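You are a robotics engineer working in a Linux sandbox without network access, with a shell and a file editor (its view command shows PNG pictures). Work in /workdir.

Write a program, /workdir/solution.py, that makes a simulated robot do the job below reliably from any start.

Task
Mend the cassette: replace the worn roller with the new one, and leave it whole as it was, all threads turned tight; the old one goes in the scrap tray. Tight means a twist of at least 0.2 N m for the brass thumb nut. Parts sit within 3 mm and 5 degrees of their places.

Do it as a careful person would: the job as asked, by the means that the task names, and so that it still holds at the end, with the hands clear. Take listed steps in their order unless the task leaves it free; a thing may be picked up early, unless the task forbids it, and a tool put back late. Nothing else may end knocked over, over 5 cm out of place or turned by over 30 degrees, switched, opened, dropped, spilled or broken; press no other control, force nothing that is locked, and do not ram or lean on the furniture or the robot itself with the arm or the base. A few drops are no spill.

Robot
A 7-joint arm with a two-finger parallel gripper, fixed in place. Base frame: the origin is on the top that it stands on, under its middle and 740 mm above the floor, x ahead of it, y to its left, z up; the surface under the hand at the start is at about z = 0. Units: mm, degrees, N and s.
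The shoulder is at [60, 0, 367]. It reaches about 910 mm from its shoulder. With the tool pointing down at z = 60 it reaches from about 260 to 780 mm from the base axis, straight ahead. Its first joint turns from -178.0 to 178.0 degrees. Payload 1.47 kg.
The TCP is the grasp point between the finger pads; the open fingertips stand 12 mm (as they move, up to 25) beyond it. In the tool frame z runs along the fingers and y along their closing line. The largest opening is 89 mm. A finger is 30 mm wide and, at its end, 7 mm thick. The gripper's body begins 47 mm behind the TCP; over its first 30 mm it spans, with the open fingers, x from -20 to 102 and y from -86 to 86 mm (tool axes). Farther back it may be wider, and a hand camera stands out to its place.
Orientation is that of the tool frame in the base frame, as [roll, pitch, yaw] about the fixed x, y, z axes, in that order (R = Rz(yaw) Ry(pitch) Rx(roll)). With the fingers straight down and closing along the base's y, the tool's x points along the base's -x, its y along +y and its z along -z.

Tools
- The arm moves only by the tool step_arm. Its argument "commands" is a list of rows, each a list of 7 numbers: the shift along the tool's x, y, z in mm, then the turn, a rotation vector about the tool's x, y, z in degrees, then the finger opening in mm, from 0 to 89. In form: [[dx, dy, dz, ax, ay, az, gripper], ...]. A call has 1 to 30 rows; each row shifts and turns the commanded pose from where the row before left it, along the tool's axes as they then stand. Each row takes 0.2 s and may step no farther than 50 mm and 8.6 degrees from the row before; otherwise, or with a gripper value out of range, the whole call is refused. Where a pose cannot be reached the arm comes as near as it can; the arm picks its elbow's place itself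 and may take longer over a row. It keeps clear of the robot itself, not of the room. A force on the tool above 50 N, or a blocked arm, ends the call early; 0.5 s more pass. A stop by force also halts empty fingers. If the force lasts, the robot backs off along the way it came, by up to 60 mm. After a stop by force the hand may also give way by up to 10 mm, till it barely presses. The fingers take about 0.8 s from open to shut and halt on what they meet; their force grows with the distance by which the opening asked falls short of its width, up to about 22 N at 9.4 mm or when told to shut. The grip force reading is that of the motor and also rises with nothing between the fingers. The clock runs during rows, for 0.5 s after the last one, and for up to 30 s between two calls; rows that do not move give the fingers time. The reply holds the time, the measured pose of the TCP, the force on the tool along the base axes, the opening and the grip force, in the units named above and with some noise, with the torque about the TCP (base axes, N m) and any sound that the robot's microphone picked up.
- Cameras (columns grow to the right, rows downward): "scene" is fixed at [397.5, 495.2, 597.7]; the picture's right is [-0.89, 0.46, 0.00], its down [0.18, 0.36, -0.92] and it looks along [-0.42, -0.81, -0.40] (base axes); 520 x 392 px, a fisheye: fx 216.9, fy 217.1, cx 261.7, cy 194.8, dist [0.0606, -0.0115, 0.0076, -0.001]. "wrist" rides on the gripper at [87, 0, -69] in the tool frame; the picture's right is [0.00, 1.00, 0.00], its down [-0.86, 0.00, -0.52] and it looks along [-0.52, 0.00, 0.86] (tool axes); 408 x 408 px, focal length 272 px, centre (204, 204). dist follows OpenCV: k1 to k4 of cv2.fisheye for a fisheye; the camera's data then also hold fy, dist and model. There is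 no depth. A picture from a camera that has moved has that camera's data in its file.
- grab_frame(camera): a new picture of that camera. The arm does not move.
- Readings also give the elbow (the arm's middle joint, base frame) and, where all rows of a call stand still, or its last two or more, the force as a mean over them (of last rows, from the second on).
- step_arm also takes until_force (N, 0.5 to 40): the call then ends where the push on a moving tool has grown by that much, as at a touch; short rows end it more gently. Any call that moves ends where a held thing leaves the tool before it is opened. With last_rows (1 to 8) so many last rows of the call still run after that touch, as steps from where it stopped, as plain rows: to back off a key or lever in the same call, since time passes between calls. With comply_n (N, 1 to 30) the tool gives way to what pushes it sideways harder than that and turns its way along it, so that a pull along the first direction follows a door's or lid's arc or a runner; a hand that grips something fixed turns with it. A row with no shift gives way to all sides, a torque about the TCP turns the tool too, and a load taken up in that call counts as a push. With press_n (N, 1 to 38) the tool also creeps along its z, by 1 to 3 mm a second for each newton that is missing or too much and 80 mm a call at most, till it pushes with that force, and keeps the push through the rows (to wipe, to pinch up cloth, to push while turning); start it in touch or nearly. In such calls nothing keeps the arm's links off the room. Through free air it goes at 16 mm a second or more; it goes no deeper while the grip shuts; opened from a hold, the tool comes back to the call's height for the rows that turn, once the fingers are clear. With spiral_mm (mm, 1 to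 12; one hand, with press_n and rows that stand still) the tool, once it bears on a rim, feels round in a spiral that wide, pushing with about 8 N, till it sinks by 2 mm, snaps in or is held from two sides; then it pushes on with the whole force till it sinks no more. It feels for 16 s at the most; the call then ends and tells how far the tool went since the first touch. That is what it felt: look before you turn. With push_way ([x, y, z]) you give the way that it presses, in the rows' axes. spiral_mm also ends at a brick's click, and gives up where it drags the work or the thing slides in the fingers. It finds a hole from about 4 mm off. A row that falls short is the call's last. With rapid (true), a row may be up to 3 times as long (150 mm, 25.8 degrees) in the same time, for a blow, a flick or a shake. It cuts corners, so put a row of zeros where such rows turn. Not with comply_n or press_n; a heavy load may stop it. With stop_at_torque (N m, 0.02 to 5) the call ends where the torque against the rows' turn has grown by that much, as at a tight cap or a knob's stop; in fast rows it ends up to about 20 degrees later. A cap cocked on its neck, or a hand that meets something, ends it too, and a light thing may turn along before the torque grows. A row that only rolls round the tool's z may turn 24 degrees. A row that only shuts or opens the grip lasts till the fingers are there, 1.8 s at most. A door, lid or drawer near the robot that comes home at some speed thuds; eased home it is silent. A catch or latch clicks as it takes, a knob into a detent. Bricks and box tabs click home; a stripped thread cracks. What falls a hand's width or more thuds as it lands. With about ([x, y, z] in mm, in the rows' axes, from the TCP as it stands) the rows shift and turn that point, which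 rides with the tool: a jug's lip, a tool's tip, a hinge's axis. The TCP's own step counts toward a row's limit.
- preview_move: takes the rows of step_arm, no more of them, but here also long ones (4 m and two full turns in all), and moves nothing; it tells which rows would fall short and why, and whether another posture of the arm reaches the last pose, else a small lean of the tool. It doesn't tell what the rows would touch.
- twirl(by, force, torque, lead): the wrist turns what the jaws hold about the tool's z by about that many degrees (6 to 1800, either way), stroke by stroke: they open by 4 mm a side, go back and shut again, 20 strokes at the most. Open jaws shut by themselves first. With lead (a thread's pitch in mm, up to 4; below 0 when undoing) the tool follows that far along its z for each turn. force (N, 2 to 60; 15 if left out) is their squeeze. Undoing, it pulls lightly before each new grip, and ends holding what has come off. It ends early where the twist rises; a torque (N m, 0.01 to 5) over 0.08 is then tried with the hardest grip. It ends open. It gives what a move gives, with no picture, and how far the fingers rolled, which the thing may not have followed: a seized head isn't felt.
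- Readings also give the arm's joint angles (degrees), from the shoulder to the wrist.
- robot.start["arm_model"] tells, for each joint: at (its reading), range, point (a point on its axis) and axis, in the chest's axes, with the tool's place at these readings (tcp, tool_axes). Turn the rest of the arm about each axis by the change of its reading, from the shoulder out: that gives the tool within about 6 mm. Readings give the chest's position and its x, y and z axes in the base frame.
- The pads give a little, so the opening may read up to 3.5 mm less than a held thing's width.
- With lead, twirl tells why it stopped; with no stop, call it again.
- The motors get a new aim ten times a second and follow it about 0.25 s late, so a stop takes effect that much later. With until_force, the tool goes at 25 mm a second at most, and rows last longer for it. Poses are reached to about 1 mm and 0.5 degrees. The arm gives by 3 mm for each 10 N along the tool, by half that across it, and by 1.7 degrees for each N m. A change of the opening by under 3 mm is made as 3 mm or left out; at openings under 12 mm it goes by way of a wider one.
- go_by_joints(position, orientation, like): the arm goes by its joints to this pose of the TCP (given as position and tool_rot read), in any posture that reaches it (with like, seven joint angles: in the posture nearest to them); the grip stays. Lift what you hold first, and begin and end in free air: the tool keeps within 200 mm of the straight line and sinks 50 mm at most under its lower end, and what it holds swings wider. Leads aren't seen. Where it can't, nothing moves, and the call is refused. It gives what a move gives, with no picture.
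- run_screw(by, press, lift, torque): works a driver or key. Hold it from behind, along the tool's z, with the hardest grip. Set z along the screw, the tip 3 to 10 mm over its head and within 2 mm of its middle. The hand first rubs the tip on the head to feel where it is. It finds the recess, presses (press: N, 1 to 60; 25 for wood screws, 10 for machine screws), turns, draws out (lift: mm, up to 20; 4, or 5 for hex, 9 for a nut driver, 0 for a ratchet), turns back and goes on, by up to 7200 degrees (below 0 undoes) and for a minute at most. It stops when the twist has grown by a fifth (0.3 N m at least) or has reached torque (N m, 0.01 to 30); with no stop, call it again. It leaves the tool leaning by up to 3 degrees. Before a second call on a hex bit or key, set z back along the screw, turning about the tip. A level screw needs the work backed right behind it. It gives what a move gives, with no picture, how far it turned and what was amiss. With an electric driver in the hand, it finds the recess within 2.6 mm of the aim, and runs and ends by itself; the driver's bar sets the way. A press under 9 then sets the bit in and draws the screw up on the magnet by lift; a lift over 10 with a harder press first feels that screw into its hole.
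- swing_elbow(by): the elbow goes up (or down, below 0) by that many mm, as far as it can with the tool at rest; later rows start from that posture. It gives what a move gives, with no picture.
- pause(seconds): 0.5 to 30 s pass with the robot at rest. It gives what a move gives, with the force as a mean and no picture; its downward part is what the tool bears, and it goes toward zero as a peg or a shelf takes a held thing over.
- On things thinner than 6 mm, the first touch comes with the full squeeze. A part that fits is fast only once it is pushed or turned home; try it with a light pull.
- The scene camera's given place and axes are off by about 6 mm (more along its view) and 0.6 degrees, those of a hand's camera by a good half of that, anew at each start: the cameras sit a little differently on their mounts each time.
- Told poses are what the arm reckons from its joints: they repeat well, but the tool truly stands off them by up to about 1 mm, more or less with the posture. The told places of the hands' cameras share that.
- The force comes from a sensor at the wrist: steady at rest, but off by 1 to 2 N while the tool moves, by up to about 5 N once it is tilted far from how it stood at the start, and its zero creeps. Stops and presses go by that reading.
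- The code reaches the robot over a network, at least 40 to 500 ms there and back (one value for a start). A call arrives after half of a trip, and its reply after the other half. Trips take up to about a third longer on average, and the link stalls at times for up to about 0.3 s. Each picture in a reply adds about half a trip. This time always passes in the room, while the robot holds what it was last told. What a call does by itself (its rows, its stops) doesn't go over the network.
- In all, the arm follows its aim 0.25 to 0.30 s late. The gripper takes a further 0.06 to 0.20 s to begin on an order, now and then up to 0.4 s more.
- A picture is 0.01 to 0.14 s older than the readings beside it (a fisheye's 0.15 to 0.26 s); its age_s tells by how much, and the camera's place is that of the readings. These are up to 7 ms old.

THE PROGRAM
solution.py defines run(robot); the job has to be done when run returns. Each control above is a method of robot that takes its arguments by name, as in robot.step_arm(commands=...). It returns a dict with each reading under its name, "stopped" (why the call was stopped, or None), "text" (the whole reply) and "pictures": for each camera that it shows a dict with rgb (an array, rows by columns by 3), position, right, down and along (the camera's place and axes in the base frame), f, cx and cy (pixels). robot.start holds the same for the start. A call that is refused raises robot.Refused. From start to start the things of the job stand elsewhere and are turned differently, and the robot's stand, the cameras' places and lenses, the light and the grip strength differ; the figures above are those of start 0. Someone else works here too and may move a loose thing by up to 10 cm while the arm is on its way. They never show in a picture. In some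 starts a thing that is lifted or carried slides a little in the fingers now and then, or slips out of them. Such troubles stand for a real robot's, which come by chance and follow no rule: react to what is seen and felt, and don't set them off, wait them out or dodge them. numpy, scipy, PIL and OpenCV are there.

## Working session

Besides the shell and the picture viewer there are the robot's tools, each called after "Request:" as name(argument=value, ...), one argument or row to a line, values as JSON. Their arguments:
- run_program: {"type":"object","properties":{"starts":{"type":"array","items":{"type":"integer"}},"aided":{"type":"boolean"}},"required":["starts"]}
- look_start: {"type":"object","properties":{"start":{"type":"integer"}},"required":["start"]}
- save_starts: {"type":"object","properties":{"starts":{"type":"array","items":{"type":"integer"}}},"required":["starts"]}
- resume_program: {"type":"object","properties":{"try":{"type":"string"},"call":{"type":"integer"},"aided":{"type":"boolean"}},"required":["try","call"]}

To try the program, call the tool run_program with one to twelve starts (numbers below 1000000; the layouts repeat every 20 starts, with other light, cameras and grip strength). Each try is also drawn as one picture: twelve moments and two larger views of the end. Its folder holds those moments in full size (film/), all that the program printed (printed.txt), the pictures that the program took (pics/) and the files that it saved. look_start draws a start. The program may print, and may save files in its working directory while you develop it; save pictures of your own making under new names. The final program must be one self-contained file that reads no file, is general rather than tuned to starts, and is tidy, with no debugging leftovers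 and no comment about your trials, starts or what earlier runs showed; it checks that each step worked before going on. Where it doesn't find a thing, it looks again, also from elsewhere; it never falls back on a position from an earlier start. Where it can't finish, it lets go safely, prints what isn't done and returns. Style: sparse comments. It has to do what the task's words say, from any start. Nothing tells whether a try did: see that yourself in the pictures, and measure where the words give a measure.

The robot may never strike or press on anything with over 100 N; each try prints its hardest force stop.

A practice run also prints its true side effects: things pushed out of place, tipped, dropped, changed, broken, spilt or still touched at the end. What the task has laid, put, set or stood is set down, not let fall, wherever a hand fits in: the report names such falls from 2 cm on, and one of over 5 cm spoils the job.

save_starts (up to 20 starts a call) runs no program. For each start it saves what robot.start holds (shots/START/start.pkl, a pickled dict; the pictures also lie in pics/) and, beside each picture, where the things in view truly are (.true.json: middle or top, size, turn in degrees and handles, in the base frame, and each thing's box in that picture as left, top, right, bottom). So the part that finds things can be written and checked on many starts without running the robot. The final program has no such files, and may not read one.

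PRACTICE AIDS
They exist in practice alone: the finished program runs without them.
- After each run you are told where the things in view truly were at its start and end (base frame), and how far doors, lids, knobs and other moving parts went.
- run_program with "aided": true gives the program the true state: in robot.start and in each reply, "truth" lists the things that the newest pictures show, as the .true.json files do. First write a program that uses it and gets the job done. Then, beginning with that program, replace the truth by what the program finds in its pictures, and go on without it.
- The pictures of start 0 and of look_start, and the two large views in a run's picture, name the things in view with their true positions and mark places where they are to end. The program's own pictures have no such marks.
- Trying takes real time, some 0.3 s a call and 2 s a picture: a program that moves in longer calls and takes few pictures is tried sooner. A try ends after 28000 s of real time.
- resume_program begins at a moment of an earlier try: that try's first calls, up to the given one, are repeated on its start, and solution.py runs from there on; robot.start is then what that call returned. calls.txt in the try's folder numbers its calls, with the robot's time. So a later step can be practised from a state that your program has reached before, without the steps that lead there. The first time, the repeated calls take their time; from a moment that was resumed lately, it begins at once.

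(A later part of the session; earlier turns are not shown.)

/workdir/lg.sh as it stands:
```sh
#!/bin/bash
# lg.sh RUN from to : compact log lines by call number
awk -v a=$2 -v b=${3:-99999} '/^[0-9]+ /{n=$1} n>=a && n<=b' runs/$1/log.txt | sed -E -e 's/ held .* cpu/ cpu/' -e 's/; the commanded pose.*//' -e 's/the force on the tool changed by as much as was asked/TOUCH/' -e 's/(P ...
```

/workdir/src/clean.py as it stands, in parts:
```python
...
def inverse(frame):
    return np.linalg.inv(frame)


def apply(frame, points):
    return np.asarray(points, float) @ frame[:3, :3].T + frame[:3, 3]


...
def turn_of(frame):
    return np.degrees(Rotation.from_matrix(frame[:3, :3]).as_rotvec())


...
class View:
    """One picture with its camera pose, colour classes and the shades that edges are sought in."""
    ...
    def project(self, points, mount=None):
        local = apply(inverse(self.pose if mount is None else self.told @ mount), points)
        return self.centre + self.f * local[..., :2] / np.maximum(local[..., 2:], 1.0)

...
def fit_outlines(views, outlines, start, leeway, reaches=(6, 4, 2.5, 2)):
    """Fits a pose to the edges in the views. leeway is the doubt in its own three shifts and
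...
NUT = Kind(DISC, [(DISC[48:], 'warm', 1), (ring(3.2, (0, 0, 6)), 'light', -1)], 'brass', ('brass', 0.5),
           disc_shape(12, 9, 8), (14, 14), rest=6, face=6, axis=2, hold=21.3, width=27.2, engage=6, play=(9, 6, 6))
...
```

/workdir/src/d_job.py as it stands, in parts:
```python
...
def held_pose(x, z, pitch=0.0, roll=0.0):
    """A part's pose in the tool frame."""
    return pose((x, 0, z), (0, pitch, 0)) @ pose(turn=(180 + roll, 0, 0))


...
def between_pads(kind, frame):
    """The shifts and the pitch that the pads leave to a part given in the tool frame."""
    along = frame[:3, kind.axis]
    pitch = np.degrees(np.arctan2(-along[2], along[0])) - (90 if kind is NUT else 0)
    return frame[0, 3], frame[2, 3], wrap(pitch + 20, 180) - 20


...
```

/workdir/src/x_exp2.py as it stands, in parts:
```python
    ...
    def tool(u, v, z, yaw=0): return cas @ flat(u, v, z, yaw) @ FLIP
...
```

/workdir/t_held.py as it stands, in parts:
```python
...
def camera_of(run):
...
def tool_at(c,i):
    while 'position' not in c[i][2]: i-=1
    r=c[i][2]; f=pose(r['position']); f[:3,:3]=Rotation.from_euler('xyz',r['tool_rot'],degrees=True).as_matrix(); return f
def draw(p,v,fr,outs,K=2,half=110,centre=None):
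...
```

```bash
cd /workdir && for s in 2 5 6; do echo == $s; awk '/^[0-9]+ /{n=$1} /left the tool|## (attempt|sight|search|drag|screw_on|insert|unscrew|turn_over|room_to)|SIGHT/{print n": "substr($0,1,150)}' runs/020_start$s/log.txt; done
```

```text
== 2
65:   ## unscrew (thumb nut) -> True held (0.00,21.70,0.00,0.00) cpu 0.1
66:   ## room_to_lean (thumb nut) -> <[330.  321.7   0.5] y50.0> held (-1.64,21.70,0.00,0.00) cpu 0.4
96:   ## turn_over (thumb nut) -> True held (0.46,21.70,0.00,0.00) cpu 0.5
101:   ## attempt (thumb nut) -> True held (0.46,21.70,0.00,0.00) cpu 0.8
129:   ## unscrew (thumb nut) -> True held (0.00,21.70,0.00,0.00) cpu 0.1
136:   ## attempt (thumb nut) -> True held (0.79,21.70,0.00,0.00) cpu 0.2
151:   ## attempt (keeper bar) -> True held (-1.24,22.99,-0.20,0.00) cpu 0.1
171:   ## attempt (keeper bar) -> True held (-0.71,23.29,-0.30,0.00) cpu 0.2
192:   ## attempt (worn roller) -> True held (0.83,16.30,0.10,0.00) cpu 0.1
210:   ## insert (new roller) -> True held (-0.86,14.50,0.00,0.00) cpu 0.0
212:   ## attempt (new roller) -> True held (-0.86,14.50,0.00,0.00) cpu 0.1
226:   ## insert (keeper bar) -> True held (0.11,22.80,0.00,0.00) cpu 0.1
228:   ## attempt (keeper bar) -> True held (0.11,22.80,0.00,0.00) cpu 0.5
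242:   ## insert (keeper bar) -> True held (-0.72,22.50,-0.10,0.00) cpu 0.1
244:   ## attempt (keeper bar) -> True held (-0.72,22.50,-0.10,0.00) cpu 0.6
271:   ## insert (thumb nut) -> True held (-0.50,20.90,0.10,0.00) cpu 0.1
323:   ## screw_on (thumb nut) -> True held (-0.50,20.90,0.10,0.00) cpu 0.2
323:   ## attempt (thumb nut) -> True held (-0.50,20.90,0.10,0.00) cpu 0.9
335:   ## insert (thumb nut) -> False held (0.37,20.80,-0.10,180.00) cpu 0.0
335:   ## screw_on (thumb nut) -> False held (0.37,20.80,-0.10,180.00) cpu 0.0
336:   ## room_to_lean (thumb nut) -> <[330.  321.7   0.5] y50.0> held (0.64,20.80,-0.10,180.00) cpu 0.4
366:   ## turn_over (thumb nut) -> True held (-0.43,20.80,-0.10,180.00) cpu 0.5
366:   ## attempt (thumb nut) -> False held (-0.43,20.80,-0.10,180.00) cpu 0.9
387:   ## insert (thumb nut) -> True held (-0.90,20.90,0.20,0.00) cpu 0.1
438:   ## screw_on (thumb nut) -> True held (-0.90,20.90,0.20,0.00) cpu 0.3
438:   ## attempt (thumb nut) -> True held (-0.90,20.90,0.20,0.00) cpu 0.5
== 5
67:   ## unscrew (thumb nut) -> True held (0.00,21.70,0.00,0.00) cpu 0.1
68:   ## room_to_lean (thumb nut) -> <[102.7 488.1   0.5] y85.0> held (-1.19,21.70,0.00,0.00) cpu 0.4
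80:   ## turn_over (thumb nut) -> True held (-2.13,21.70,0.00,0.00) cpu 0.8
84:   ## attempt (thumb nut) -> True held (-2.13,21.70,0.00,0.00) cpu 1.1
113:   ## unscrew (thumb nut) -> True held (0.00,21.70,0.00,0.00) cpu 0.1
120:   ## attempt (thumb nut) -> True held (-1.93,21.70,0.00,0.00) cpu 0.2
135:   ## attempt (keeper bar) -> True held (0.81,21.25,-1.37,0.00) cpu 0.1
156:   ## attempt (keeper bar) -> True held (0.27,21.95,0.24,0.00) cpu 0.2
177:   ## attempt (worn roller) -> True held (1.86,15.40,-0.10,0.00) cpu 0.1
194:   ## insert (new roller) -> True held (0.30,14.90,-0.10,0.00) cpu 0.1
196:   ## attempt (new roller) -> True held (0.30,14.90,-0.10,0.00) cpu 0.2
219:   ## insert (keeper bar) -> True held (1.41,20.83,0.23,0.00) cpu 0.1
221:   ## attempt (keeper bar) -> True held (1.41,20.83,0.23,0.00) cpu 0.6
235:   ## insert (keeper bar) -> True held (-0.26,22.29,-0.20,0.00) cpu 0.1
237:   ## attempt (keeper bar) -> True held (-0.26,22.29,-0.20,0.00) cpu 0.5
265:   ## insert (thumb nut) -> True held (-0.04,20.60,0.20,0.00) cpu 0.1
316:   ## screw_on (thumb nut) -> True held (-0.04,20.60,0.20,0.00) cpu 0.2
316:   ## attempt (thumb nut) -> True held (-0.04,20.60,0.20,0.00) cpu 0.9
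327: 327 t699 go<rise<lift<pick_up 4 [103.3, 487.9, 108.8] [-179.8, 0.1, -15.0] F [0.1, 0.0, 0.2] M 0.02 w 0.0 21.3 j [74, 25, 9, 124, -8, 30, 105] stopped
330:   ## attempt (thumb nut) -> False held (-0.15,20.70,0.10,0.00) cpu 0.3
340:   ## sight (thumb nut) -> <[118.7 500.1   6.5] y-135.0> held (-0.15,20.70,0.10,0.00) cpu 0.4
340: SIGHT 340 thumb nut truth [([160.0, 160.0, 6.0], -92, 180)] err [-0.3, 0.1, 0.5]
349:   ## insert (thumb nut) -> False held (-0.71,22.40,0.00,180.00) cpu 0.0
349:   ## screw_on (thumb nut) -> False held (-0.71,22.40,0.00,180.00) cpu 0.0
350:   ## room_to_lean (thumb nut) -> <[102.7 488.1   0.5] y85.0> held (-0.60,22.40,0.00,180.00) cpu 0.4
362:   ## turn_over (thumb nut) -> True held (-1.04,22.40,0.00,180.00) cpu 0.4
362:   ## attempt (thumb nut) -> False held (-1.04,22.40,0.00,180.00) cpu 1.2
373:   ## insert (thumb nut) -> False held (-2.37,21.40,0.00,180.00) cpu 0.0
373:   ## screw_on (thumb nut) -> False held (-2.37,21.40,0.00,180.00) cpu 0.0
374:   ## room_to_lean (thumb nut) -> <[102.7 488.1   0.5] y85.0> held (-2.34,21.40,0.00,180.00) cpu 0.4
377: 377 t783 feel<lower<turn_over<park 14 [103.1, 490.8, 76.2] [-180.0, -0.1, 85.0] F [-0.2, 0.3, 0.3] M 0.03 w 0.0 22.8 j [74, 30, 9, 122, -11, 27, 7] st
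378:   ## turn_over (thumb nut) RAISED Dropped()
380:   ## attempt (thumb nut) -> False held (-2.45,21.40,0.00,180.00) cpu 0.8
391:   ## sight (thumb nut) -> <[ 94.3 473.5   5.9] y-0.7 X[ 0.99 -0.01  0.16] Z[-0.16 -0.15  0.98]> held (-2.45,21.40,0.00,180.00) cpu 0.4
391: SIGHT 391 thumb nut truth [([134.0, 185.0, 6.0], -108, 180)] err [0.3, -0.5, -0.1]
400:   ## insert (thumb nut) -> False held (-2.33,22.99,-3.50,180.00) cpu 0.0
400:   ## screw_on (thumb nut) -> False held (-2.33,22.99,-3.50,180.00) cpu 0.0
401:   ## room_to_lean (thumb nut) -> <[102.7 488.1   0.5] y85.0> held (-2.27,22.98,-3.50,180.00) cpu 0.4
413:   ## turn_over (thumb nut) -> True held (-3.95,22.94,-3.50,180.00) cpu 0.5
413:   ## attempt (thumb nut) -> False held (-3.95,22.94,-3.50,180.00) cpu 1.2
424:   ## insert (thumb nut) -> False held (-2.59,21.10,0.00,180.00) cpu 0.0
424:   ## screw_on (thumb nut) -> False held (-2.59,21.10,0.00,180.00) cpu 0.0
425:   ## room_to_lean (thumb nut) -> <[102.7 488.1   0.5] y85.0> held (-2.51,21.10,0.00,180.00) cpu 0.4
437:   ## turn_over (thumb nut) -> True held (-2.32,21.10,0.00,180.00) cpu 0.5
437:   ## attempt (thumb nut) -> False held (-2.32,21.10,0.00,180.00) cpu 0.9
449:   ## insert (thumb nut) -> False held (-2.32,21.20,-0.10,180.00) cpu 0.0
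449:   ## screw_on (thumb nut) -> False held (-2.32,21.20,-0.10,180.00) cpu 0.0
450:   ## room_to_lean (thumb nut) -> <[102.7 488.1   0.5] y85.0> held (-2.18,21.20,-0.10,180.00) cpu 0.4
462:   ## turn_over (thumb nut) -> True held (-2.64,21.20,-0.10,180.00) cpu 0.4
462:   ## attempt (thumb nut) -> False held (-2.64,21.20,-0.10,180.00) cpu 0.8
473:   ## insert (thumb nut) -> False held (-2.09,20.60,0.00,180.00) cpu 0.0
473:   ## screw_on (thumb nut) -> False held (-2.09,20.60,0.00,180.00) cpu 0.0
474:   ## room_to_lean (thumb nut) -> <[102.7 488.1   0.5] y85.0> held (-1.99,20.60,0.00,180.00) cpu 0.4
486:   ## turn_over (thumb nut) -> True held (-2.24,20.60,0.00,180.00) cpu 0.4
486:   ## attempt (thumb nut) -> False held (-2.24,20.60,0.00,180.00) cpu 0.8
498:   ## insert (thumb nut) -> False held (-1.77,21.30,-0.20,180.00) cpu 0.0
498:   ## screw_on (thumb nut) -> False held (-1.77,21.30,-0.20,180.00) cpu 0.0
499:   ## room_to_lean (thumb nut) -> <[102.7 488.1   0.5] y85.0> held (-1.61,21.30,-0.20,180.00) cpu 0.4
511:   ## turn_over (thumb nut) -> True held (-2.30,21.30,-0.20,180.00) cpu 0.4
511:   ## attempt (thumb nut) -> False held (-2.30,21.30,-0.20,180.00) cpu 0.8
== 6
68:   ## unscrew (thumb nut) -> True held (0.00,21.70,0.00,0.00) cpu 0.1
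69:   ## room_to_lean (thumb nut) -> <[454.7 143.6   0.5] y-15.0> held (-1.80,21.70,0.00,0.00) cpu 0.4
70: 70 t135 go<travel<turn_over 30 [376.8, 270.5, 109.3] [-180.0, 0.0, 172.6] F [-0.1, 0.0, 0.2] M 0.0 w 0.0 22.4 j [6, 18, 31, 139, -22, 26, -116] stoppe
71:   ## turn_over (thumb nut) RAISED Dropped()
73:   ## attempt (thumb nut) -> False held (-1.80,21.70,0.00,0.00) cpu 0.5
85:   ## sight (thumb nut) -> <[369.1 241.4  12.9] y-4.7 X[ 0.99 -0.08  0.09] Z[-0.09 -0.99  0.1 ]> held (-1.80,21.70,0.00,0.00) cpu 0.2
85: SIGHT 85 thumb nut truth [([8.0, 88.0, 14.0], 173, 90)] err [0.1, -0.6, -1.1]
98:   ## attempt (thumb nut) -> True held (0.07,21.18,-83.78,0.00) cpu 0.3
125:   ## unscrew (thumb nut) -> True held (0.00,21.70,0.00,0.00) cpu 0.1
127: 127 t268 go<travel<park 16 [402.7, 252.4, 110.6] [-179.9, 0.1, -85.4] F [-0.5, 0.0, 0.0] M 0.0 w 0.0 22.2 j [67, 45, -46, 106, -135, -48, -96] stopped
130:   ## attempt (thumb nut) -> False held (-0.00,21.70,0.00,0.00) cpu 0.1
143:   ## sight (thumb nut) -> <[471.1 202.2   6.5] y-90.0> held (-0.00,21.70,0.00,0.00) cpu 0.4
143: SIGHT 143 thumb nut truth [] err []
156:   ## room_to_lean (thumb nut) -> <[454.7 143.6   0.5] y20.0> held (-1.92,21.20,0.00,180.00) cpu 0.5
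186:   ## turn_over (thumb nut) -> True held (-1.97,21.20,0.00,180.00) cpu 0.6
186:   ## attempt (thumb nut) -> False held (-1.97,21.20,0.00,180.00) cpu 1.4
207:   ## attempt (thumb nut) -> True held (-2.24,22.60,-2.09,0.00) cpu 0.8
221:   ## attempt (keeper bar) -> True held (-0.80,23.47,0.12,0.00) cpu 0.1
235:   ## attempt (keeper bar) -> True held (-0.17,23.47,0.11,0.00) cpu 0.1
264:   ## attempt (worn roller) -> True held (-1.99,18.19,1.81,0.00) cpu 0.1
284:   ## insert (new roller) -> True held (-0.18,15.91,0.10,0.00) cpu 0.0
286:   ## attempt (new roller) -> True held (-0.18,15.91,0.10,0.00) cpu 0.2
297: 297 t563 go<rise<lift<pick_up 4 [364.4, 149.4, 101.2] [179.9, -0.1, -0.5] F [-0.4, -0.3, -0.3] M 0.01 w 0.0 19.5 j [35, 6, -8, 155, 3, 17, 24] stopped
300:   ## attempt (keeper bar) -> False held (-0.49,22.80,-0.10,0.00) cpu 0.5
310:   ## sight (keeper bar) -> <[363.3 150.2   4.5] y-0.5> held (-0.49,22.80,-0.10,0.00) cpu 0.8
310: SIGHT 310 keeper bar truth [([2.0, 180.0, 4.0], 0, 0)] err [0.3, 0.2, 0.5]
322:   ## insert (keeper bar) -> True held (0.76,20.78,0.46,0.00) cpu 0.0
324:   ## attempt (keeper bar) -> True held (0.76,20.78,0.46,0.00) cpu 1.0
339:   ## insert (keeper bar) -> True held (0.42,23.00,-0.10,0.00) cpu 0.1
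341:   ## attempt (keeper bar) -> True held (0.42,23.00,-0.10,0.00) cpu 0.5
356:   ## insert (thumb nut) -> True held (-0.63,21.40,0.10,0.00) cpu 0.4
397:   ## screw_on (thumb nut) -> True held (-0.63,21.40,0.10,0.00) cpu 0.5
397:   ## attempt (thumb nut) -> True held (-0.63,21.40,0.10,0.00) cpu 0.8
409:   ## insert (thumb nut) -> False held (-2.49,20.60,-0.10,180.00) cpu 0.0
409:   ## screw_on (thumb nut) -> False held (-2.49,20.60,-0.10,180.00) cpu 0.0
410:   ## room_to_lean (thumb nut) -> <[454.7 143.6   0.5] y-15.0> held (-2.41,20.60,-0.10,180.00) cpu 0.4
434:   ## turn_over (thumb nut) -> True held (-2.53,20.61,-0.10,180.00) cpu 0.5
434:   ## attempt (thumb nut) -> False held (-2.53,20.61,-0.10,180.00) cpu 0.9
451:   ## sight (thumb nut) -> <[449.8 103.2  11.7] y123.8 X[-0.06  0.09 -0.99] Z[-0.92  0.38  0.09]> held (-2.53,20.61,-0.10,180.00) cpu 0.5
451: SIGHT 451 thumb nut truth [([90.0, 227.0, 13.0], -110, 90)] err [-1.2, 0.2, -1.3]
461: 461 t876 go<rise<lift<pick_up 3 [449.5, 102.6, 118.3] [179.8, 0.0, -22.3] F [-0.26, -0.15, 0.64] M 0.02 w 0.0 22.5 j [21, 12, -6, 143, 2, 25, 35] stop
463:   ## attempt (thumb nut) -> False held (-0.43,21.56,-95.18,0.00) cpu 0.7
473:   ## sight (thumb nut) -> <[430.9 107.7   6.6] y-0.2 X[ 0.91 -0.   -0.42] Z[ 0.42 -0.03  0.91]> held (-0.43,21.56,-95.18,0.00) cpu 0.4
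473: SIGHT 473 thumb nut truth [([69.0, 222.0, 6.0], -161, 180)] err [0.9, -0.3, 0.6]
481:   ## insert (thumb nut) -> False held (-3.25,22.82,-2.16,180.00) cpu 0.2
481:   ## screw_on (thumb nut) -> False held (-3.25,22.82,-2.16,180.00) cpu 0.2
482:   ## room_to_lean (thumb nut) -> <[465.7 108.7   0.5] y15.0> held (-2.90,22.81,-2.16,180.00) cpu 0.4
512:   ## turn_over (thumb nut) -> True held (-3.29,22.79,-2.16,180.00) cpu 0.5
512:   ## attempt (thumb nut) -> False held (-3.29,22.79,-2.16,180.00) cpu 1.3
562:   ## insert (thumb nut) -> False held (-3.26,23.49,-2.28,0.00) cpu 0.8
562:   ## screw_on (thumb nut) -> False held (-3.26,23.49,-2.28,0.00) cpu 0.8
569:   ## attempt (thumb nut) -> False held (-3.31,23.45,-2.28,0.00) cpu 1.2
617:   ## insert (thumb nut) -> False held (-3.31,22.57,-1.85,0.00) cpu 0.8
617:   ## screw_on (thumb nut) -> False held (-3.31,22.57,-1.85,0.00) cpu 0.8
624:   ## attempt (thumb nut) -> False held (-4.28,22.56,-1.85,0.00) cpu 1.6
639:   ## insert (thumb nut) -> True held (-0.70,20.70,-0.10,0.00) cpu 0.4
682:   ## screw_on (thumb nut) -> True held (-0.70,20.70,-0.10,0.00) cpu 0.6
682:   ## attempt (thumb nut) -> True held (-0.70,20.70,-0.10,0.00) cpu 0.9
```

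```bash
cd /workdir && W=210 ./lg.sh 020_start5 68 81; echo; W=210 ./lg.sh 020_start2 336 366
```

```text
68 PIC measure_held
  ## measure_held (thumb nut) -> True cpu 0.0
  ## room_to_lean (thumb nut) -> <[102.7 488.1   0.5] y85.0> cpu 0.4
69 t153 go<travel<turn_over 19 [102.1, 489.1, 109.1] [179.7, 0.0, 85.2] F [-0.1, -0.4, -0.6] M 0.01 w 27.5 27.6 j [75, 25, 9, 123, -8, 31, 5] 
70 PIC measure_held<lower<turn_over
  ## measure_held (thumb nut) -> True cpu 0.4
71 t158 feel<lower<turn_over 14 [101.9, 489.1, 42.4] [179.7, 0.0, 85.4] F [0.1, -0.1, -0.2] M 0.0 w 27.5 28.0 j [77, 35, 6, 122, -11, 22, 7] 
72 t161 feel<lower<turn_over 17 [102.3, 489.2, 27.9] [179.8, 0.0, 85.3] F [0.2, -0.3, 0.3] M 0.0 w 27.5 28.2 j [77, 37, 6, 121, -11, 21, 8] stopped in row 12: TOUCH
73 t162 grip<let_go<lower<turn_over 1 [102.3, 489.2, 27.8] [179.8, 0.0, 85.3] F [0.11, -0.19, 0.15] M 0.01 w 38.3 0.1 j [77, 37, 6, 121, -11, 21, 8] 
74 t164 go<rise<let_go<lower<turn_over 3 [102.2, 488.9, 122.3] [179.8, -0.1, 85.3] F [-0.3, 0.0, 0.1] M 0.01 w 38.3 0.1 j [74, 23, 10, 123, -8, 33, 5] 
  ## lower (thumb nut) -> True cpu 0.4
75 t166 go<turn_over 8 [100.9, 475.1, 68.4] [179.9, -56.0, 85.2] F [-1.3, 0.2, 0.4] M -0.16 w 38.3 0.1 j [97, 56, -11, 144, 0, -75, 11] 
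76 t168 feel<turn_over 7 [101.2, 475.2, 68.0] [179.9, -56.1, 85.2] F [-1.5, 0.2, 0.7] M -0.18 w 38.3 0.1 j [97, 56, -11, 144, 0, -75, 10] 
77 t169 go<turn_over 1 [101.1, 475.3, 69.4] [179.9, -56.1, 85.2] F [-1.7, 0.3, 0.4] M -0.2 w 38.3 0.1 j [97, 55, -11, 144, 0, -75, 10] 
78 t170 grip<turn_over 1 [101.1, 475.3, 69.4] [179.9, -56.1, 85.2] F [-1.61, 0.27, 0.51] M -0.21 w 0.0 22.7 j [97, 55, -11, 144, 0, -75, 10] 
79 t172 grip<let_go<turn_over 1 [101.1, 475.3, 69.4] [179.9, -56.1, 85.2] F [-1.62, 0.27, 0.51] M -0.2 w 10.8 0.1 j [97, 55, -11, 144, 0, -75, 10] 
80 t173 go<rise<let_go<turn_over 2 [101.3, 474.6, 122.8] [179.8, -56.0, 85.2] F [-1.5, 0.1, 0.8] M -0.18 w 10.8 0.1 j [98, 43, -13, 151, -2, -70, 10] 
  ## turn_over (thumb nut) -> True cpu 0.8
81 t175 grip<look_from<find 1 [101.1, 475.0, 122.6] [179.9, -56.1, 85.2] F [-1.5, 0.16, 0.74] M -0.18 w 88.8 0.1 j [98, 43, -13, 151, -2, -70, 10] 

336 PIC measure_held<park
  ## measure_held (thumb nut) -> True cpu 0.0
  ## room_to_lean (thumb nut) -> <[330.  321.7   0.5] y50.0> cpu 0.4
337 t662 go<travel<turn_over<park 7 [330.0, 321.0, 108.4] [179.9, 0.1, 50.0] F [0.0, 0.1, -0.4] M 0.01 w 26.8 27.6 j [38, 16, 10, 139, -7, 24, 5] 
338 PIC measure_held<lower<turn_over<park
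  ## measure_held (thumb nut) -> True cpu 0.0
339 t666 feel<lower<turn_over<park 14 [329.9, 321.3, 41.8] [179.9, 0.1, 50.0] F [0.3, -0.1, -0.6] M 0.01 w 26.8 28.0 j [43, 28, 4, 137, -9, 14, 7] 
340 t669 feel<lower<turn_over<park 17 [330.1, 321.2, 27.4] [179.9, 0.1, 50.0] F [0.0, -0.1, 0.3] M 0.02 w 26.8 27.9 j [44, 30, 4, 136, -10, 12, 7] stopped in row 11: TOUCH
341 t670 grip<let_go<lower<turn_over<park 1 [330.1, 321.1, 27.4] [179.9, 0.1, 50.0] F [-0.1, -0.28, 0.21] M 0.02 w 38.0 0.0 j [44, 30, 4, 136, -10, 12, 7] 
342 t671 go<rise<let_go<lower<turn_over<park 3 [329.4, 321.1, 123.0] [179.9, 0.0, 50.0] F [0.0, -0.6, -0.4] M 0.01 w 38.0 0.1 j [40, 13, 9, 139, -5, 27, 3] 
  ## lower (thumb nut) -> True cpu 0.0
343 t674 go<turn_over<park 8 [321.2, 312.2, 66.8] [-180.0, -58.0, 50.4] F [0.0, -0.9, 1.0] M 0.1 w 38.0 0.0 j [74, 65, -19, 152, 2, -91, 23] 
344 t676 feel<turn_over<park 7 [321.3, 311.8, 33.8] [179.9, -58.0, 50.4] F [-0.1, -1.2, 0.8] M 0.11 w 38.0 0.2 j [80, 74, -23, 147, 7, -91, 32] 
345 t679 feel<turn_over<park 13 [321.5, 311.9, 25.5] [-180.0, -58.1, 50.3] F [-0.3, -1.0, 1.6] M 0.08 w 38.0 0.2 j [80, 76, -22, 145, 7, -92, 31] stopped in row 12: TOUCH
346 t680 go<turn_over<park 1 [321.6, 311.6, 26.6] [179.9, -58.1, 50.4] F [0.0, -1.0, 1.0] M 0.11 w 38.0 0.0 j [80, 76, -22, 145, 7, -92, 31] 
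347 t682 grip<turn_over<park 1 [321.6, 311.7, 26.7] [179.9, -58.1, 50.4] F [-0.16, -1.08, 0.96] M 0.1 w 26.8 27.6 j [80, 76, -22, 145, 7, -92, 31] 
348 t683 go<turn_over<park 1 [321.1, 311.7, 51.3] [179.9, -58.0, 50.4] F [-0.6, -1.5, 0.1] M 0.09 w 26.8 28.2 j [81, 71, -24, 150, 5, -91, 31] 
349 t686 go<turn_over<park 12 [346.1, 340.5, 52.1] [180.0, 26.0, 49.8] F [-0.4, -0.4, -1.0] M 0.01 w 26.8 27.9 j [23, 46, 29, 104, -24, 62, 16] 
350 t687 feel<turn_over<park 3 [345.6, 340.5, 38.3] [179.9, 25.9, 49.9] F [-0.2, -0.6, -1.0] M 0.0 w 26.8 27.6 j [23, 48, 29, 104, -24, 61, 17] 
351 t690 feel<turn_over<park 17 [346.0, 340.1, 29.3] [179.9, 25.9, 49.9] F [-0.2, -0.4, -0.4] M 0.01 w 26.8 27.6 j [24, 49, 28, 104, -25, 60, 17] stopped in row 13: TOUCH
352 t692 grip<turn_over<park 1 [346.0, 340.1, 29.2] [179.9, 25.9, 49.9] F [-0.22, -0.5, -0.51] M 0.01 w 38.0 0.0 j [24, 49, 28, 104, -25, 60, 17] 
353 t692 go<turn_over<park 1 [344.7, 340.0, 56.0] [179.9, 25.8, 49.9] F [-0.4, -0.5, -0.4] M 0.02 w 38.0 0.0 j [23, 45, 29, 105, -23, 62, 16] 
354 t696 go<turn_over<park 12 [321.3, 312.6, 68.0] [179.9, -57.8, 50.6] F [-0.4, -1.0, 0.9] M 0.06 w 38.0 0.0 j [92, 72, -33, 153, 5, -89, 42] 
355 t698 feel<turn_over<park 7 [321.4, 311.7, 34.5] [-180.0, -57.8, 50.0] F [-0.1, -1.0, 1.0] M 0.1 w 38.0 0.1 j [89, 78, -29, 147, 9, -90, 42] 
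356 t701 feel<turn_over<park 14 [321.1, 311.6, 25.7] [-180.0, -57.8, 50.0] F [-0.1, -1.0, 1.4] M 0.11 w 38.0 0.5 j [89, 80, -28, 146, 9, -90, 41] stopped in row 12: TOUCH
357 t702 go<turn_over<park 1 [320.8, 311.3, 27.5] [179.9, -57.8, 50.0] F [-0.4, -1.1, 0.9] M 0.06 w 38.0 0.0 j [89, 79, -28, 146, 9, -90, 41] 
358 t703 grip<turn_over<park 1 [320.8, 311.3, 27.7] [179.9, -57.8, 50.1] F [-0.42, -1.0, 0.87] M 0.06 w 26.8 27.9 j [89, 79, -28, 146, 9, -90, 41] 
359 t704 go<turn_over<park 1 [321.2, 311.1, 50.9] [-179.9, -57.8, 50.0] F [-0.2, -1.2, 0.4] M 0.1 w 26.8 28.1 j [89, 75, -30, 150, 7, -90, 41] 
360 t708 go<turn_over<park 12 [345.8, 340.2, 51.4] [-179.9, 26.1, 49.9] F [-0.1, -1.2, -1.2] M -0.04 w 26.8 27.5 j [20, 47, 32, 104, -26, 63, 18] 
361 t709 feel<turn_over<park 3 [345.8, 340.2, 38.3] [180.0, 26.0, 49.9] F [-0.2, -0.6, -1.0] M 0.0 w 26.8 27.4 j [21, 49, 31, 104, -27, 62, 18] 
362 t712 feel<turn_over<park 17 [345.5, 340.5, 29.3] [180.0, 26.0, 49.9] F [-0.1, -0.8, -0.1] M -0.01 w 26.8 28.4 j [21, 50, 31, 103, -27, 61, 18] stopped in row 11: TOUCH
363 t713 grip<turn_over<park 1 [345.5, 340.5, 29.2] [180.0, 26.0, 49.9] F [-0.05, -0.67, -0.34] M -0.01 w 38.0 0.0 j [21, 50, 31, 103, -27, 61, 18] 
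364 t714 go<turn_over<park 1 [345.1, 339.4, 56.4] [180.0, 26.0, 49.9] F [-0.5, -0.7, -0.9] M 0.01 w 38.0 0.1 j [20, 46, 32, 105, -25, 63, 17] 
365 t715 grip<let_go<turn_over<park 1 [345.6, 339.9, 56.5] [180.0, 26.0, 49.9] F [-0.02, -0.46, -0.86] M 0.0 w 38.0 0.1 j [20, 46, 32, 104, -25, 63, 17] 
366 t716 go<rise<let_go<turn_over<park 2 [345.3, 339.7, 122.0] [180.0, 25.9, 49.9] F [-0.1, -0.9, -0.8] M -0.03 w 38.0 0.0 j [18, 38, 35, 106, -21, 70, 15] 
  ## turn_over (thumb nut) -> True cpu 0.5
  ## attempt (thumb nut) -> False cpu 0.9
```

```bash
cd /workdir && W=200 ./lg.sh 020_start6 85 104; W=200 ./lg.sh 020_start6 122 135;  echo; W=200 ./lg.sh 020_start6 512 545
```

```text
  ## sight (thumb nut) -> <[369.1 241.4  12.9] y-4.7 X[ 0.99 -0.08  0.09] Z[-0.09 -0.99  0.1 ]> cpu 0.2
SIGHT 85 thumb nut truth [([8.0, 88.0, 14.0], 173, 90)] err [0.1, -0.6, -1.1]
86 t152 grip<close_on 1 [378.7, 270.1, 200.6] [-179.8, 0.2, -94.1] F [-0.08, -0.2, 0.06] M 0.0 w 38.9 0.0 j [24, 1, 16, 138, 0, 40, 134] 
87 t153 go<travel<close_on 1 [369.7, 241.2, 200.2] [-179.8, 0.2, -95.0] F [0.0, -0.4, -0.1] M 0.01 w 38.9 0.1 j [22, -2, 15, 143, 1, 39, 132] 
88 t154 go<travel<close_on 2 [369.6, 242.3, 122.5] [-179.8, 0.1, -94.9] F [0.4, -0.1, 0.0] M 0.0 w 38.9 0.1 j [23, 10, 14, 145, -5, 24, 137] 
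89 t158 feel<close_on 16 [369.2, 241.5, 46.1] [-179.8, 0.2, -94.9] F [0.1, -0.1, 0.4] M 0.0 w 38.9 0.1 j [28, 24, 6, 143, -13, 12, 143] 
90 t160 feel<close_on 6 [369.7, 241.4, 34.1] [-179.8, 0.2, -95.0] F [0.2, -0.4, 0.4] M 0.01 w 38.9 0.0 j [29, 27, 5, 142, -14, 10, 143] 
91 t161 grip<close_on 1 [369.1, 241.4, 34.1] [-179.8, 0.2, -95.2] F [-0.18, -0.21, 0.27] M 0.01 w 27.8 27.9 j [29, 27, 5, 142, -14, 10, 143] 
  ## close_on (thumb nut) -> True cpu 0.0
92 t163 go<rise<lift 4 [368.7, 241.5, 117.4] [-179.9, 0.1, -95.2] F [-0.1, -0.4, -0.6] M -0.01 w 27.8 28.1 j [24, 10, 12, 145, -5, 24, 137] 
  ## lift (thumb nut) -> True cpu 0.0
  ## measure_held (thumb nut) -> False cpu 0.0
93 t169 go<travel<park 30 [367.9, 198.4, 117.5] [179.9, -33.4, 94.7] F [0.1, -0.2, -0.1] M 0.01 w 27.8 28.3 j [-35, 40, 47, 127, -167, -23, 77] 
94 t171 go<travel<park 4 [367.6, 192.9, 118.2] [-179.9, -37.9, 119.9] F [0.0, 0.0, -0.2] M 0.01 w 27.8 27.8 j [-20, 47, 33, 111, -164, -43, 53] 
  ## measure_held (thumb nut) -> False cpu 0.0
95 t174 feel<lower<park 12 [367.1, 194.4, 59.4] [-180.0, -37.8, 119.8] F [-0.1, -0.5, -0.2] M -0.02 w 27.8 27.7 j [-11, 52, 19, 109, -152, -41, 39] 
96 t179 feel<lower<park 30 [367.8, 193.8, 30.9] [-180.0, -37.9, 119.8] F [-0.2, -0.2, 0.6] M -0.01 w 27.8 27.5 j [-11, 57, 18, 107, -152, -39, 36] stopped in row 23: TOUCH
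97 t180 grip<let_go<lower<park 1 [367.8, 193.8, 30.8] [-180.0, -37.8, 119.8] F [-0.14, -0.14, 0.47] M 0.0 w 38.5 0.1 j [-11, 57, 18, 107, -152, -39, 36] 
98 t182 go<rise<let_go<lower<park 3 [367.3, 193.3, 122.4] [-180.0, -37.7, 119.8] F [-0.2, -0.3, 0.0] M -0.02 w 38.5 0.0 j [-10, 42, 18, 113, -149, -46, 40] 
  ## lower (thumb nut) -> True cpu 0.0
  ## attempt (thumb nut) -> True cpu 0.3
99 t182 grip<unscrew 1 [367.5, 193.3, 122.4] [180.0, -37.9, 119.8] F [-0.27, -0.3, 0.02] M -0.03 w 38.5 0.0 j [-10, 42, 18, 113, -149, -47, 40] 
100 t186 go<travel<unscrew 14 [361.4, 361.5, 123.2] [179.9, 0.0, -180.0] F [-0.2, -0.4, -0.4] M 0.01 w 38.5 0.1 j [66, 46, -26, 89, -155, -50, 30] 
101 t190 feel<centre_on<unscrew 19 [361.0, 361.8, 85.1] [179.9, -0.1, -180.0] F [-0.1, -0.3, 0.4] M 0.01 w 38.5 0.1 j [65, 50, -24, 89, -153, -46, 29] 
102 t196 unscrew 21 [359.4, 361.6, 85.5] [179.9, 0.3, -6.2] F [-3.58, 1.12, -5.09] M -0.01 w 26.6 28.5 j [61, 49, -19, 88, -159, -45, -139] 
103 t197 unscrew 2 [361.7, 361.8, 86.7] [-180.0, -0.2, -6.6] F [0.0, -0.4, 0.2] M 0.0 w 38.1 0.0 j [62, 49, -19, 88, -159, -45, -139] 
104 t198 feel<centre_on<unscrew 1 [361.5, 361.8, 86.6] [-180.0, -0.2, -6.7] F [0.0, -0.4, 0.2] M -0.01 w 38.1 0.0 j [62, 49, -19, 88, -159, -45, -139] 
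122 t255 feel<centre_on<unscrew 1 [360.7, 361.7, 91.2] [-180.0, 0.0, -5.1] F [-0.3, -0.5, -0.4] M 0.0 w 38.5 0.2 j [65, 49, -25, 89, -153, -46, -145] 
123 t263 unscrew 29 [360.2, 361.6, 94.4] [-179.7, 0.2, -6.1] F [-2.7, -0.07, -1.12] M 0.01 w 26.6 27.9 j [65, 49, -26, 90, -152, -47, -145] 
124 t264 feel<lift<unscrew 4 [360.7, 361.4, 104.4] [-179.7, 0.0, -6.4] F [-0.2, -0.3, -0.5] M 0.01 w 26.6 27.8 j [66, 48, -26, 90, -153, -48, -144] 
125 t265 go<rise<lift<unscrew 1 [360.6, 361.3, 110.0] [-179.7, 0.1, -6.4] F [-0.1, -0.3, -0.4] M 0.0 w 26.6 27.7 j [66, 47, -26, 90, -153, -48, -144] 
  ## lift (thumb nut) -> True cpu 0.0
  ## unscrew (thumb nut) -> True cpu 0.1
126 PIC measure_held<park
  ## measure_held (thumb nut) -> True cpu 0.0
127 t268 go<travel<park 16 [402.7, 252.4, 110.6] [-179.9, 0.1, -85.4] F [-0.5, 0.0, 0.0] M 0.0 w 0.0 22.2 j [67, 45, -46, 106, -135, -48, -96] stopped in row 12: the held thing left the tool
128 t269 go<travel<park 3 [402.7, 252.4, 110.5] [-179.9, 0.1, -85.4] F [-0.39, -0.14, -0.14] M 0.01 w 0.0 22.8 j [67, 45, -46, 106, -135, -47, -96] 
129 t271 grip<let_go 1 [402.7, 252.4, 110.5] [-179.9, 0.1, -85.4] F [-0.4, -0.15, -0.16] M 0.01 w 38.1 0.1 j [67, 45, -46, 106, -135, -47, -96] 
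130 t272 go<rise<let_go 1 [402.0, 252.2, 122.8] [-179.9, 0.1, -85.4] F [-0.1, -0.2, 0.1] M 0.01 w 38.1 0.1 j [68, 44, -47, 106, -136, -49, -95] 
  ## attempt (thumb nut) -> False cpu 0.1
131 t273 grip<look_around<find 1 [402.2, 252.1, 122.5] [-179.9, 0.1, -85.4] F [-0.15, -0.2, 0.05] M 0.01 w 88.8 0.1 j [68, 44, -47, 105, -136, -49, -95] 
132 t274 go<travel<look_around<find 2 [402.1, 251.7, 200.4] [-179.8, 0.2, -85.4] F [-0.3, -0.1, -0.1] M 0.01 w 88.8 0.1 j [73, 38, -53, 103, -143, -57, -89] 
133 t275 raise_elbow<untwist<travel<look_around<find 0 [402.6, 252.0, 200.3] [-179.9, 0.2, -85.4] F [-0.2, -0.2, 0.1] M 0.01 w 88.8 0.2 j [61, 32, -35, 101, -157, -53, -78] 
134 t281 untwist<travel<look_around<find 0 [402.8, 252.2, 200.7] [-179.8, 0.1, -85.5] F [0.0, -0.3, 0.0] M 0.01 w 88.8 0.0 j [-14, 67, 86, 108, 110, -80, -3] 
135 t286 go<travel<look_around<find 20 [402.5, 251.7, 200.3] [179.8, 0.0, 131.5] F [-0.3, -0.2, -0.2] M 0.01 w 88.8 0.0 j [-4, 41, 60, 104, 138, -59, 120] 

512 t960 go<rise<let_go<turn_over<park 2 [488.8, 114.7, 122.7] [180.0, 25.9, 15.2] F [0.0, -0.1, 0.7] M 0.01 w 38.1 0.1 j [13, 32, 1, 106, -1, 66, 0] 
  ## turn_over (thumb nut) -> True cpu 0.5
  ## attempt (thumb nut) -> False cpu 1.3
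513 t962 grip<look_from<find 1 [488.8, 114.7, 122.1] [180.0, 26.0, 14.9] F [-0.1, 0.01, 0.6] M 0.02 w 88.8 0.1 j [13, 32, 1, 106, 0, 66, 0] 
514 t963 go<travel<look_from<find 1 [488.8, 114.7, 160.7] [-180.0, 25.9, 14.9] F [-0.3, 0.1, 0.5] M 0.03 w 88.8 0.1 j [13, 28, 1, 106, 0, 71, 0] 
515 t965 go<travel<look_from<find 4 [465.9, 109.1, 159.6] [-179.9, 0.1, 14.9] F [-0.2, 0.0, 0.7] M 0.02 w 88.8 0.1 j [12, 7, 2, 138, 0, 33, 0] 
516 PIC look_from<find
  ## spot (thumb nut) -> <[478.1 112.4   6.5] y0.0> cpu 0.0
517 t967 grip<close_on 1 [465.9, 109.0, 159.6] [-179.9, 0.1, 14.9] F [-0.21, 0.07, 0.68] M 0.01 w 38.9 0.0 j [12, 7, 2, 138, 0, 33, 0] 
518 t968 go<travel<close_on 1 [478.2, 112.3, 159.7] [-179.9, 0.2, 14.9] F [-0.7, -0.1, 0.3] M 0.01 w 38.9 0.1 j [12, 9, 2, 136, 0, 34, 0] 
519 t969 go<travel<close_on 1 [478.4, 112.9, 122.3] [-179.9, 0.1, 14.9] F [-0.3, 0.1, 0.3] M 0.01 w 38.9 0.0 j [12, 15, 2, 136, 0, 28, 0] 
520 t973 feel<close_on 17 [479.0, 112.5, 38.4] [-179.9, 0.1, 14.9] F [-0.1, -0.1, 0.6] M 0.01 w 38.9 0.1 j [13, 30, 1, 134, -1, 15, 1] 
521 t975 feel<close_on 6 [478.1, 112.9, 27.6] [-179.9, 0.1, 14.9] F [-0.2, -0.2, 0.7] M 0.02 w 38.9 0.1 j [13, 31, 1, 134, -2, 14, 1] 
522 t976 grip<close_on 1 [478.0, 112.9, 27.7] [-179.9, 0.1, 14.9] F [-0.26, -0.08, 0.89] M 0.02 w 26.6 27.9 j [13, 31, 1, 134, -2, 14, 1] 
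  ## close_on (thumb nut) -> True cpu 0.0
523 t978 go<rise<lift 4 [477.4, 112.2, 109.9] [-179.9, 0.1, 14.9] F [-0.1, 0.0, 0.1] M 0.01 w 26.6 28.2 j [12, 17, 2, 136, -1, 26, 1] 
  ## lift (thumb nut) -> True cpu 0.0
524 PIC measure_held<insert<screw_on
  ## measure_held (thumb nut) -> True cpu 0.4
525 t981 go<travel<insert<screw_on 9 [362.2, 298.4, 111.9] [179.9, -2.2, 30.0] F [-0.1, 0.1, 0.0] M 0.02 w 26.6 27.7 j [33, 15, 10, 140, -8, 22, 21] 
526 PIC measure_held<insert<screw_on
  ## measure_held (thumb nut) -> True cpu 0.0
527 t982 go<insert<screw_on 1 [362.4, 298.8, 104.3] [179.9, -2.2, 29.9] F [-0.2, 0.0, 0.1] M 0.02 w 26.6 27.9 j [34, 17, 9, 140, -9, 21, 22] 
528 t984 feel<insert<screw_on 11 [363.0, 298.3, 98.1] [179.9, -2.2, 30.0] F [0.2, 0.2, 0.5] M 0.02 w 26.6 28.4 j [34, 18, 9, 139, -10, 20, 22] stopped in row 7: TOUCH
529 t985 go<insert<screw_on 1 [362.9, 298.1, 104.4] [179.9, -2.2, 29.9] F [-0.1, 0.2, 0.1] M 0.01 w 26.6 27.5 j [33, 16, 9, 140, -9, 21, 22] 
530 PIC measure_held<insert<screw_on
  ## measure_held (thumb nut) -> True cpu 0.0
531 t986 go<insert<screw_on 1 [361.8, 298.0, 103.9] [179.9, -2.2, 30.0] F [-0.1, 0.2, 0.2] M 0.02 w 26.6 27.6 j [33, 16, 9, 140, -9, 21, 22] 
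532 t988 feel<insert<screw_on 11 [361.9, 298.1, 98.0] [179.9, -2.2, 30.0] F [-0.2, 0.2, 0.7] M 0.02 w 26.6 28.1 j [34, 18, 9, 140, -10, 20, 22] stopped in row 7: TOUCH
533 t989 go<insert<screw_on 1 [362.0, 298.4, 104.6] [179.9, -2.2, 29.9] F [-0.3, 0.0, 0.1] M 0.02 w 26.6 27.9 j [33, 16, 9, 140, -9, 21, 22] 
534 PIC measure_held<insert<screw_on
  ## measure_held (thumb nut) -> True cpu 0.0
535 t990 go<insert<screw_on 1 [364.0, 299.3, 104.0] [179.9, -2.2, 29.9] F [-0.2, -0.1, 0.1] M 0.02 w 26.6 28.0 j [33, 17, 9, 139, -9, 21, 22] 
536 t993 feel<insert<screw_on 11 [363.8, 299.6, 98.1] [179.9, -2.2, 30.0] F [-0.8, -0.3, 0.9] M 0.02 w 26.6 27.8 j [34, 18, 9, 139, -10, 20, 22] stopped in row 8: TOUCH
537 t994 go<insert<screw_on 1 [364.1, 299.4, 104.8] [179.9, -2.2, 29.9] F [-0.3, 0.0, -0.1] M 0.01 w 26.6 27.7 j [33, 17, 9, 139, -9, 21, 22] 
538 PIC measure_held<insert<screw_on
  ## measure_held (thumb nut) -> True cpu 0.0
539 t995 go<insert<screw_on 1 [362.9, 300.7, 104.5] [179.9, -2.2, 30.0] F [-0.2, -0.1, 0.2] M 0.01 w 26.6 28.5 j [34, 17, 9, 139, -9, 21, 22] 
540 t997 feel<insert<screw_on 11 [362.2, 300.1, 97.9] [179.9, -2.2, 30.0] F [-0.6, -0.3, 1.0] M 0.02 w 26.6 27.7 j [34, 18, 9, 139, -10, 20, 22] stopped in row 8: TOUCH
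541 t998 go<insert<screw_on 1 [362.0, 299.7, 104.5] [179.9, -2.2, 29.9] F [-0.5, 0.0, -0.2] M 0.02 w 26.6 28.4 j [34, 17, 9, 140, -9, 21, 22] 
542 PIC measure_held<insert<screw_on
  ## measure_held (thumb nut) -> True cpu 0.0
543 t999 go<insert<screw_on 1 [362.9, 297.7, 103.9] [179.9, -2.2, 29.9] F [-0.4, 0.1, 0.1] M 0.01 w 26.6 27.7 j [33, 17, 9, 140, -9, 21, 22] 
544 t1001 feel<insert<screw_on 11 [363.5, 298.0, 97.9] [179.9, -2.2, 30.0] F [-0.3, 0.2, 0.9] M 0.02 w 26.6 28.1 j [34, 18, 9, 139, -10, 20, 22] stopped in row 8: TOUCH
545 t1002 go<insert<screw_on 1 [363.1, 297.7, 104.2] [179.9, -2.2, 29.9] F [-0.4, 0.0, -0.2] M 0.01 w 26.6 28.1 j [33, 17, 9, 140, -9, 21, 22] 
```

```bash
cd /workdir && cat > t_h5.py <<'EOF'
from t_held import *
run=sys.argv[1]; c,log,cam,cas=camera_of(run); print(cas[:3,3],cam.mount[:3,3],turn_of(cam.mount))
ims=[]
for i in map(int,sys.argv[2:]):
    p=c[i][2]['pictures']['wrist']; tool=tool_at(c,i)
    view=View(p,cam,np.zeros_like(cam.fingers))
    T=[apply(inverse(tool),t['centre']) for t in c[i][2].get('truth') or [] if t['name'].startswith('brass') and np.linalg.norm(np.array(t['centre'])-tool[:3,3])<40]
    print(i,'truth',T,[t['tilt'] for t in c[i][2].get('truth') or [] if t['name'].startswith('brass')])
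    for start,lee,reach in (((0,21.3,0),(3,1,3,0,3,1),(9,6,4,2.5,2)),((0,21.3,0),(3,1,0,0,0,1),(9,6,4,2.5,2)),((0,21.3,0),(3,1,1,0,1,1),(6,4,2.5,2)),((-3.3,23.5,-2.3),(3,1,0,0,0,1),(9,6,4,2.5,2))):
        frame,met=fit_outlines([view],NUT.outlines,tool@held_pose(*start),lee,reach)
        print('   ',np.array(between_pads(NUT,inverse(tool)@frame)),(inverse(tool)@frame)[1,3].round(2),met)
        ims.append(draw(p,view,frame,NUT.outlines,K=3,half=45,centre=view.project(apply(tool,(0,0,21)))))
cv2.imwrite('tmp/m.png',np.vstack([np.hstack(ims[i:i+4]) for i in range(0,len(ims),4)]))
EOF
python3 t_h5.py 020_start6 524 526 580 633; W=200 ./lg.sh 020_start6 575 584;  W=200 ./lg.sh 020_start6 628 640; head -c 1200 runs/019_start6/log.txt
```

```text
[360.75 329.66   0.5 ] [-2.31  0.99 -3.32] [ 0.06  0.3  -0.3 ]
524 truth [array([-0.4 ,  0.13, 21.9 ])] [0, 0]
    [  5.85  17.11 -10.24] -0.39 [0.69 0.06]
    [-0.44 21.3   0.  ] -0.19 [0.88 1.  ]
    [-0.77 21.6  -0.04] -0.13 [0.94 1.  ]
    [-2.78 23.52 -2.3 ] -0.17 [0.99 1.  ]
526 truth [array([-0.71, -0.66, 21.89])] [2, 0]
    [-1.61 22.05 -0.94] -0.15 [0.75 1.  ]
    [-0.85 21.3   0.  ] -0.17 [0.68 1.  ]
    [-0.89 21.35 -0.15] -0.15 [0.68 1.  ]
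    [-3.12 23.51 -2.3 ] -0.09 [0.75 1.  ]
575 t1041 feel<close_on 17 [364.3, 205.7, 39.5] [180.0, -0.2, 30.0] F [-0.4, -0.3, 0.3] M 0.02 w 38.9 0.2 j [27, 23, 4, 148, -12, 8, 13] 
576 t1043 feel<close_on 6 [364.7, 205.4, 27.1] [180.0, -0.2, 30.0] F [-0.2, 0.0, 0.5] M 0.02 w 38.9 0.1 j [28, 26, 3, 147, -12, 6, 13] 
577 t1044 grip<close_on 1 [364.8, 205.5, 27.2] [180.0, -0.2, 30.0] F [-0.17, -0.06, 0.62] M 0.01 w 26.3 27.8 j [28, 26, 3, 147, -12, 6, 13] 
  ## close_on (thumb nut) -> True cpu 0.0
578 t1046 go<rise<lift 4 [363.6, 204.8, 108.2] [180.0, -0.1, 30.0] F [-0.2, 0.1, -0.3] M 0.01 w 26.3 28.2 j [21, 9, 11, 150, -5, 20, 7] 
  ## lift (thumb nut) -> True cpu 0.0
579 PIC measure_held<insert<screw_on
  ## measure_held (thumb nut) -> True cpu 0.4
580 t1048 go<travel<insert<screw_on 4 [362.9, 298.9, 110.5] [-179.8, -1.8, 29.8] F [0.1, -0.6, -0.2] M 0.02 w 26.3 27.4 j [30, 16, 12, 139, -9, 22, 22] 
581 PIC measure_held<insert<screw_on
  ## measure_held (thumb nut) -> True cpu 0.0
582 t1049 go<insert<screw_on 1 [363.2, 299.2, 103.3] [-179.8, -1.8, 29.9] F [-0.2, 0.1, 0.0] M 0.02 w 26.3 28.4 j [31, 17, 12, 139, -10, 21, 22] 
583 t1051 feel<insert<screw_on 11 [364.1, 299.8, 97.7] [-179.8, -1.8, 29.8] F [-0.3, -0.1, 0.5] M 0.02 w 26.3 27.7 j [31, 18, 11, 139, -11, 21, 23] stopped in row 7: TOUCH
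584 t1052 go<insert<screw_on 1 [363.5, 299.5, 103.2] [-179.8, -1.8, 29.8] F [-0.3, -0.1, -0.2] M 0.01 w 26.3 27.2 j [31, 17, 12, 139, -10, 21, 22] 
628 t1102 grip<close_on 1 [360.7, 204.3, 160.2] [179.9, -0.1, 30.0] F [-0.24, 0.26, 0.45] M 0.01 w 39.2 0.1 j [19, -1, 14, 150, 0, 30, 3] 
629 t1103 go<travel<close_on 3 [363.8, 207.0, 160.4] [179.9, -0.1, 15.1] F [-0.3, -0.1, 0.4] M 0.01 w 39.2 0.1 j [19, 0, 15, 149, 0, 30, 19] 
630 t1104 go<travel<close_on 1 [363.6, 206.4, 122.1] [179.9, -0.1, 15.1] F [-0.4, 0.0, 0.2] M 0.02 w 39.2 0.0 j [19, 6, 14, 150, -4, 23, 22] 
631 t1108 feel<close_on 17 [364.0, 206.3, 39.3] [180.0, -0.1, 15.1] F [-0.3, 0.2, 0.2] M 0.02 w 39.2 0.0 j [25, 24, 5, 147, -15, 8, 30] 
632 t1110 feel<close_on 6 [363.6, 206.4, 27.0] [179.9, -0.1, 15.1] F [-0.3, 0.0, 0.1] M 0.02 w 39.2 0.0 j [27, 26, 3, 147, -16, 6, 31] 
633 t1111 grip<close_on 1 [363.7, 206.4, 27.2] [179.9, -0.1, 15.1] F [-0.34, -0.12, 0.35] M 0.02 w 27.8 27.5 j [27, 26, 3, 147, -16, 6, 31] 
  ## close_on (thumb nut) -> True cpu 0.0
634 t1113 go<rise<lift 4 [363.3, 205.8, 108.4] [179.9, -0.1, 15.1] F [-0.3, 0.2, -0.2] M 0.02 w 27.8 28.0 j [19, 9, 14, 150, -6, 20, 23] 
  ## lift (thumb nut) -> True cpu 0.0
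635 PIC measure_held<insert<screw_on
  ## measure_held (thumb nut) -> True cpu 0.4
636 t1115 go<travel<insert<screw_on 4 [361.7, 298.7, 108.3] [-180.0, -0.1, 30.0] F [-0.2, 0.4, -0.1] M 0.02 w 27.8 28.4 j [26, 17, 17, 138, -12, 25, 23] 
637 PIC measure_held<insert<screw_on
  ## measure_held (thumb nut) -> True cpu 0.0
638 t1116 go<insert<screw_on 1 [361.6, 297.7, 100.4] [-180.0, -0.1, 30.0] F [-0.3, 0.2, -0.2] M 0.02 w 27.8 27.9 j [26, 18, 16, 138, -12, 24, 24] 
639 t1119 feel<insert<screw_on 11 [361.1, 298.4, 91.5] [-179.9, -0.1, 30.0] F [-0.6, 0.3, 0.7] M 0.03 w 27.8 27.0 j [27, 20, 15, 138, -14, 22, 25] stopped in row 10: TOUCH
  ## insert (thumb nut) -> True cpu 0.4
640 t1120 grip<centre_on<screw_on 1 [361.1, 298.3, 91.4] [-179.9, -0.1, 30.0] F [-0.39, 0.1, 0.52] M 0.01 w 38.5 0.0 j [27, 20, 15, 138, -14, 22, 25] 
{'stopped': None, 'text': "would fall short: row 7 (row 7: the arm would meet the robot's body; short by 11.0 mm and 6.0 degrees; another posture of the arm reaches the last pose)", 'would fall short': "row 7 (row 7: the arm would meet the robot's body; short by 11.0 mm and 6.0 degrees; another posture of the arm reaches the last pose)", 'pictures': {}}
350 0 52 -2 would fall short: row 7 (row 7: the arm would meet the robot's body; short by 11.0 mm and 6.0 degrees; another posture of the arm reaches the last pose)
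350 0 -32 -2 every row is in reach
350 45 52 -46 every row is in reach
350 45 -32 -46 every row is in reach
350 90 52 -91 every row is in reach
350 90 -32 -91 every row is in reach
350 135 52 -135 every row is in reach
350 135 -32 -135 every row is in reach
420 0 52 -7 every row is in reach
420 0 -32 -7 every row is in reach
420 45 52 -48 every row is in reach
420 45 -32 -48 every row is in reach
420 90 52 -90 every row is in reach
420 90 -32 -90 every row is in reach
420 135 52 -133 every row is in reach
420 135 -32 -133 every row is in reach
490 0 52 -10 every row is in reach
490 0 -32 -10 every row is in reach
490 45 52 -50 every row is in reach
490 45 -32 -50 every rTraceback (most recent call last):
  File "/workdir/t_h5.py", line 5, in <module>
    p=c[i][2]['pictures']['wrist']; tool=tool_at(c,i)
      ~~~~~~~~~~~~~~~~~~~^^^^^^^^^
KeyError: 'wrist'
```

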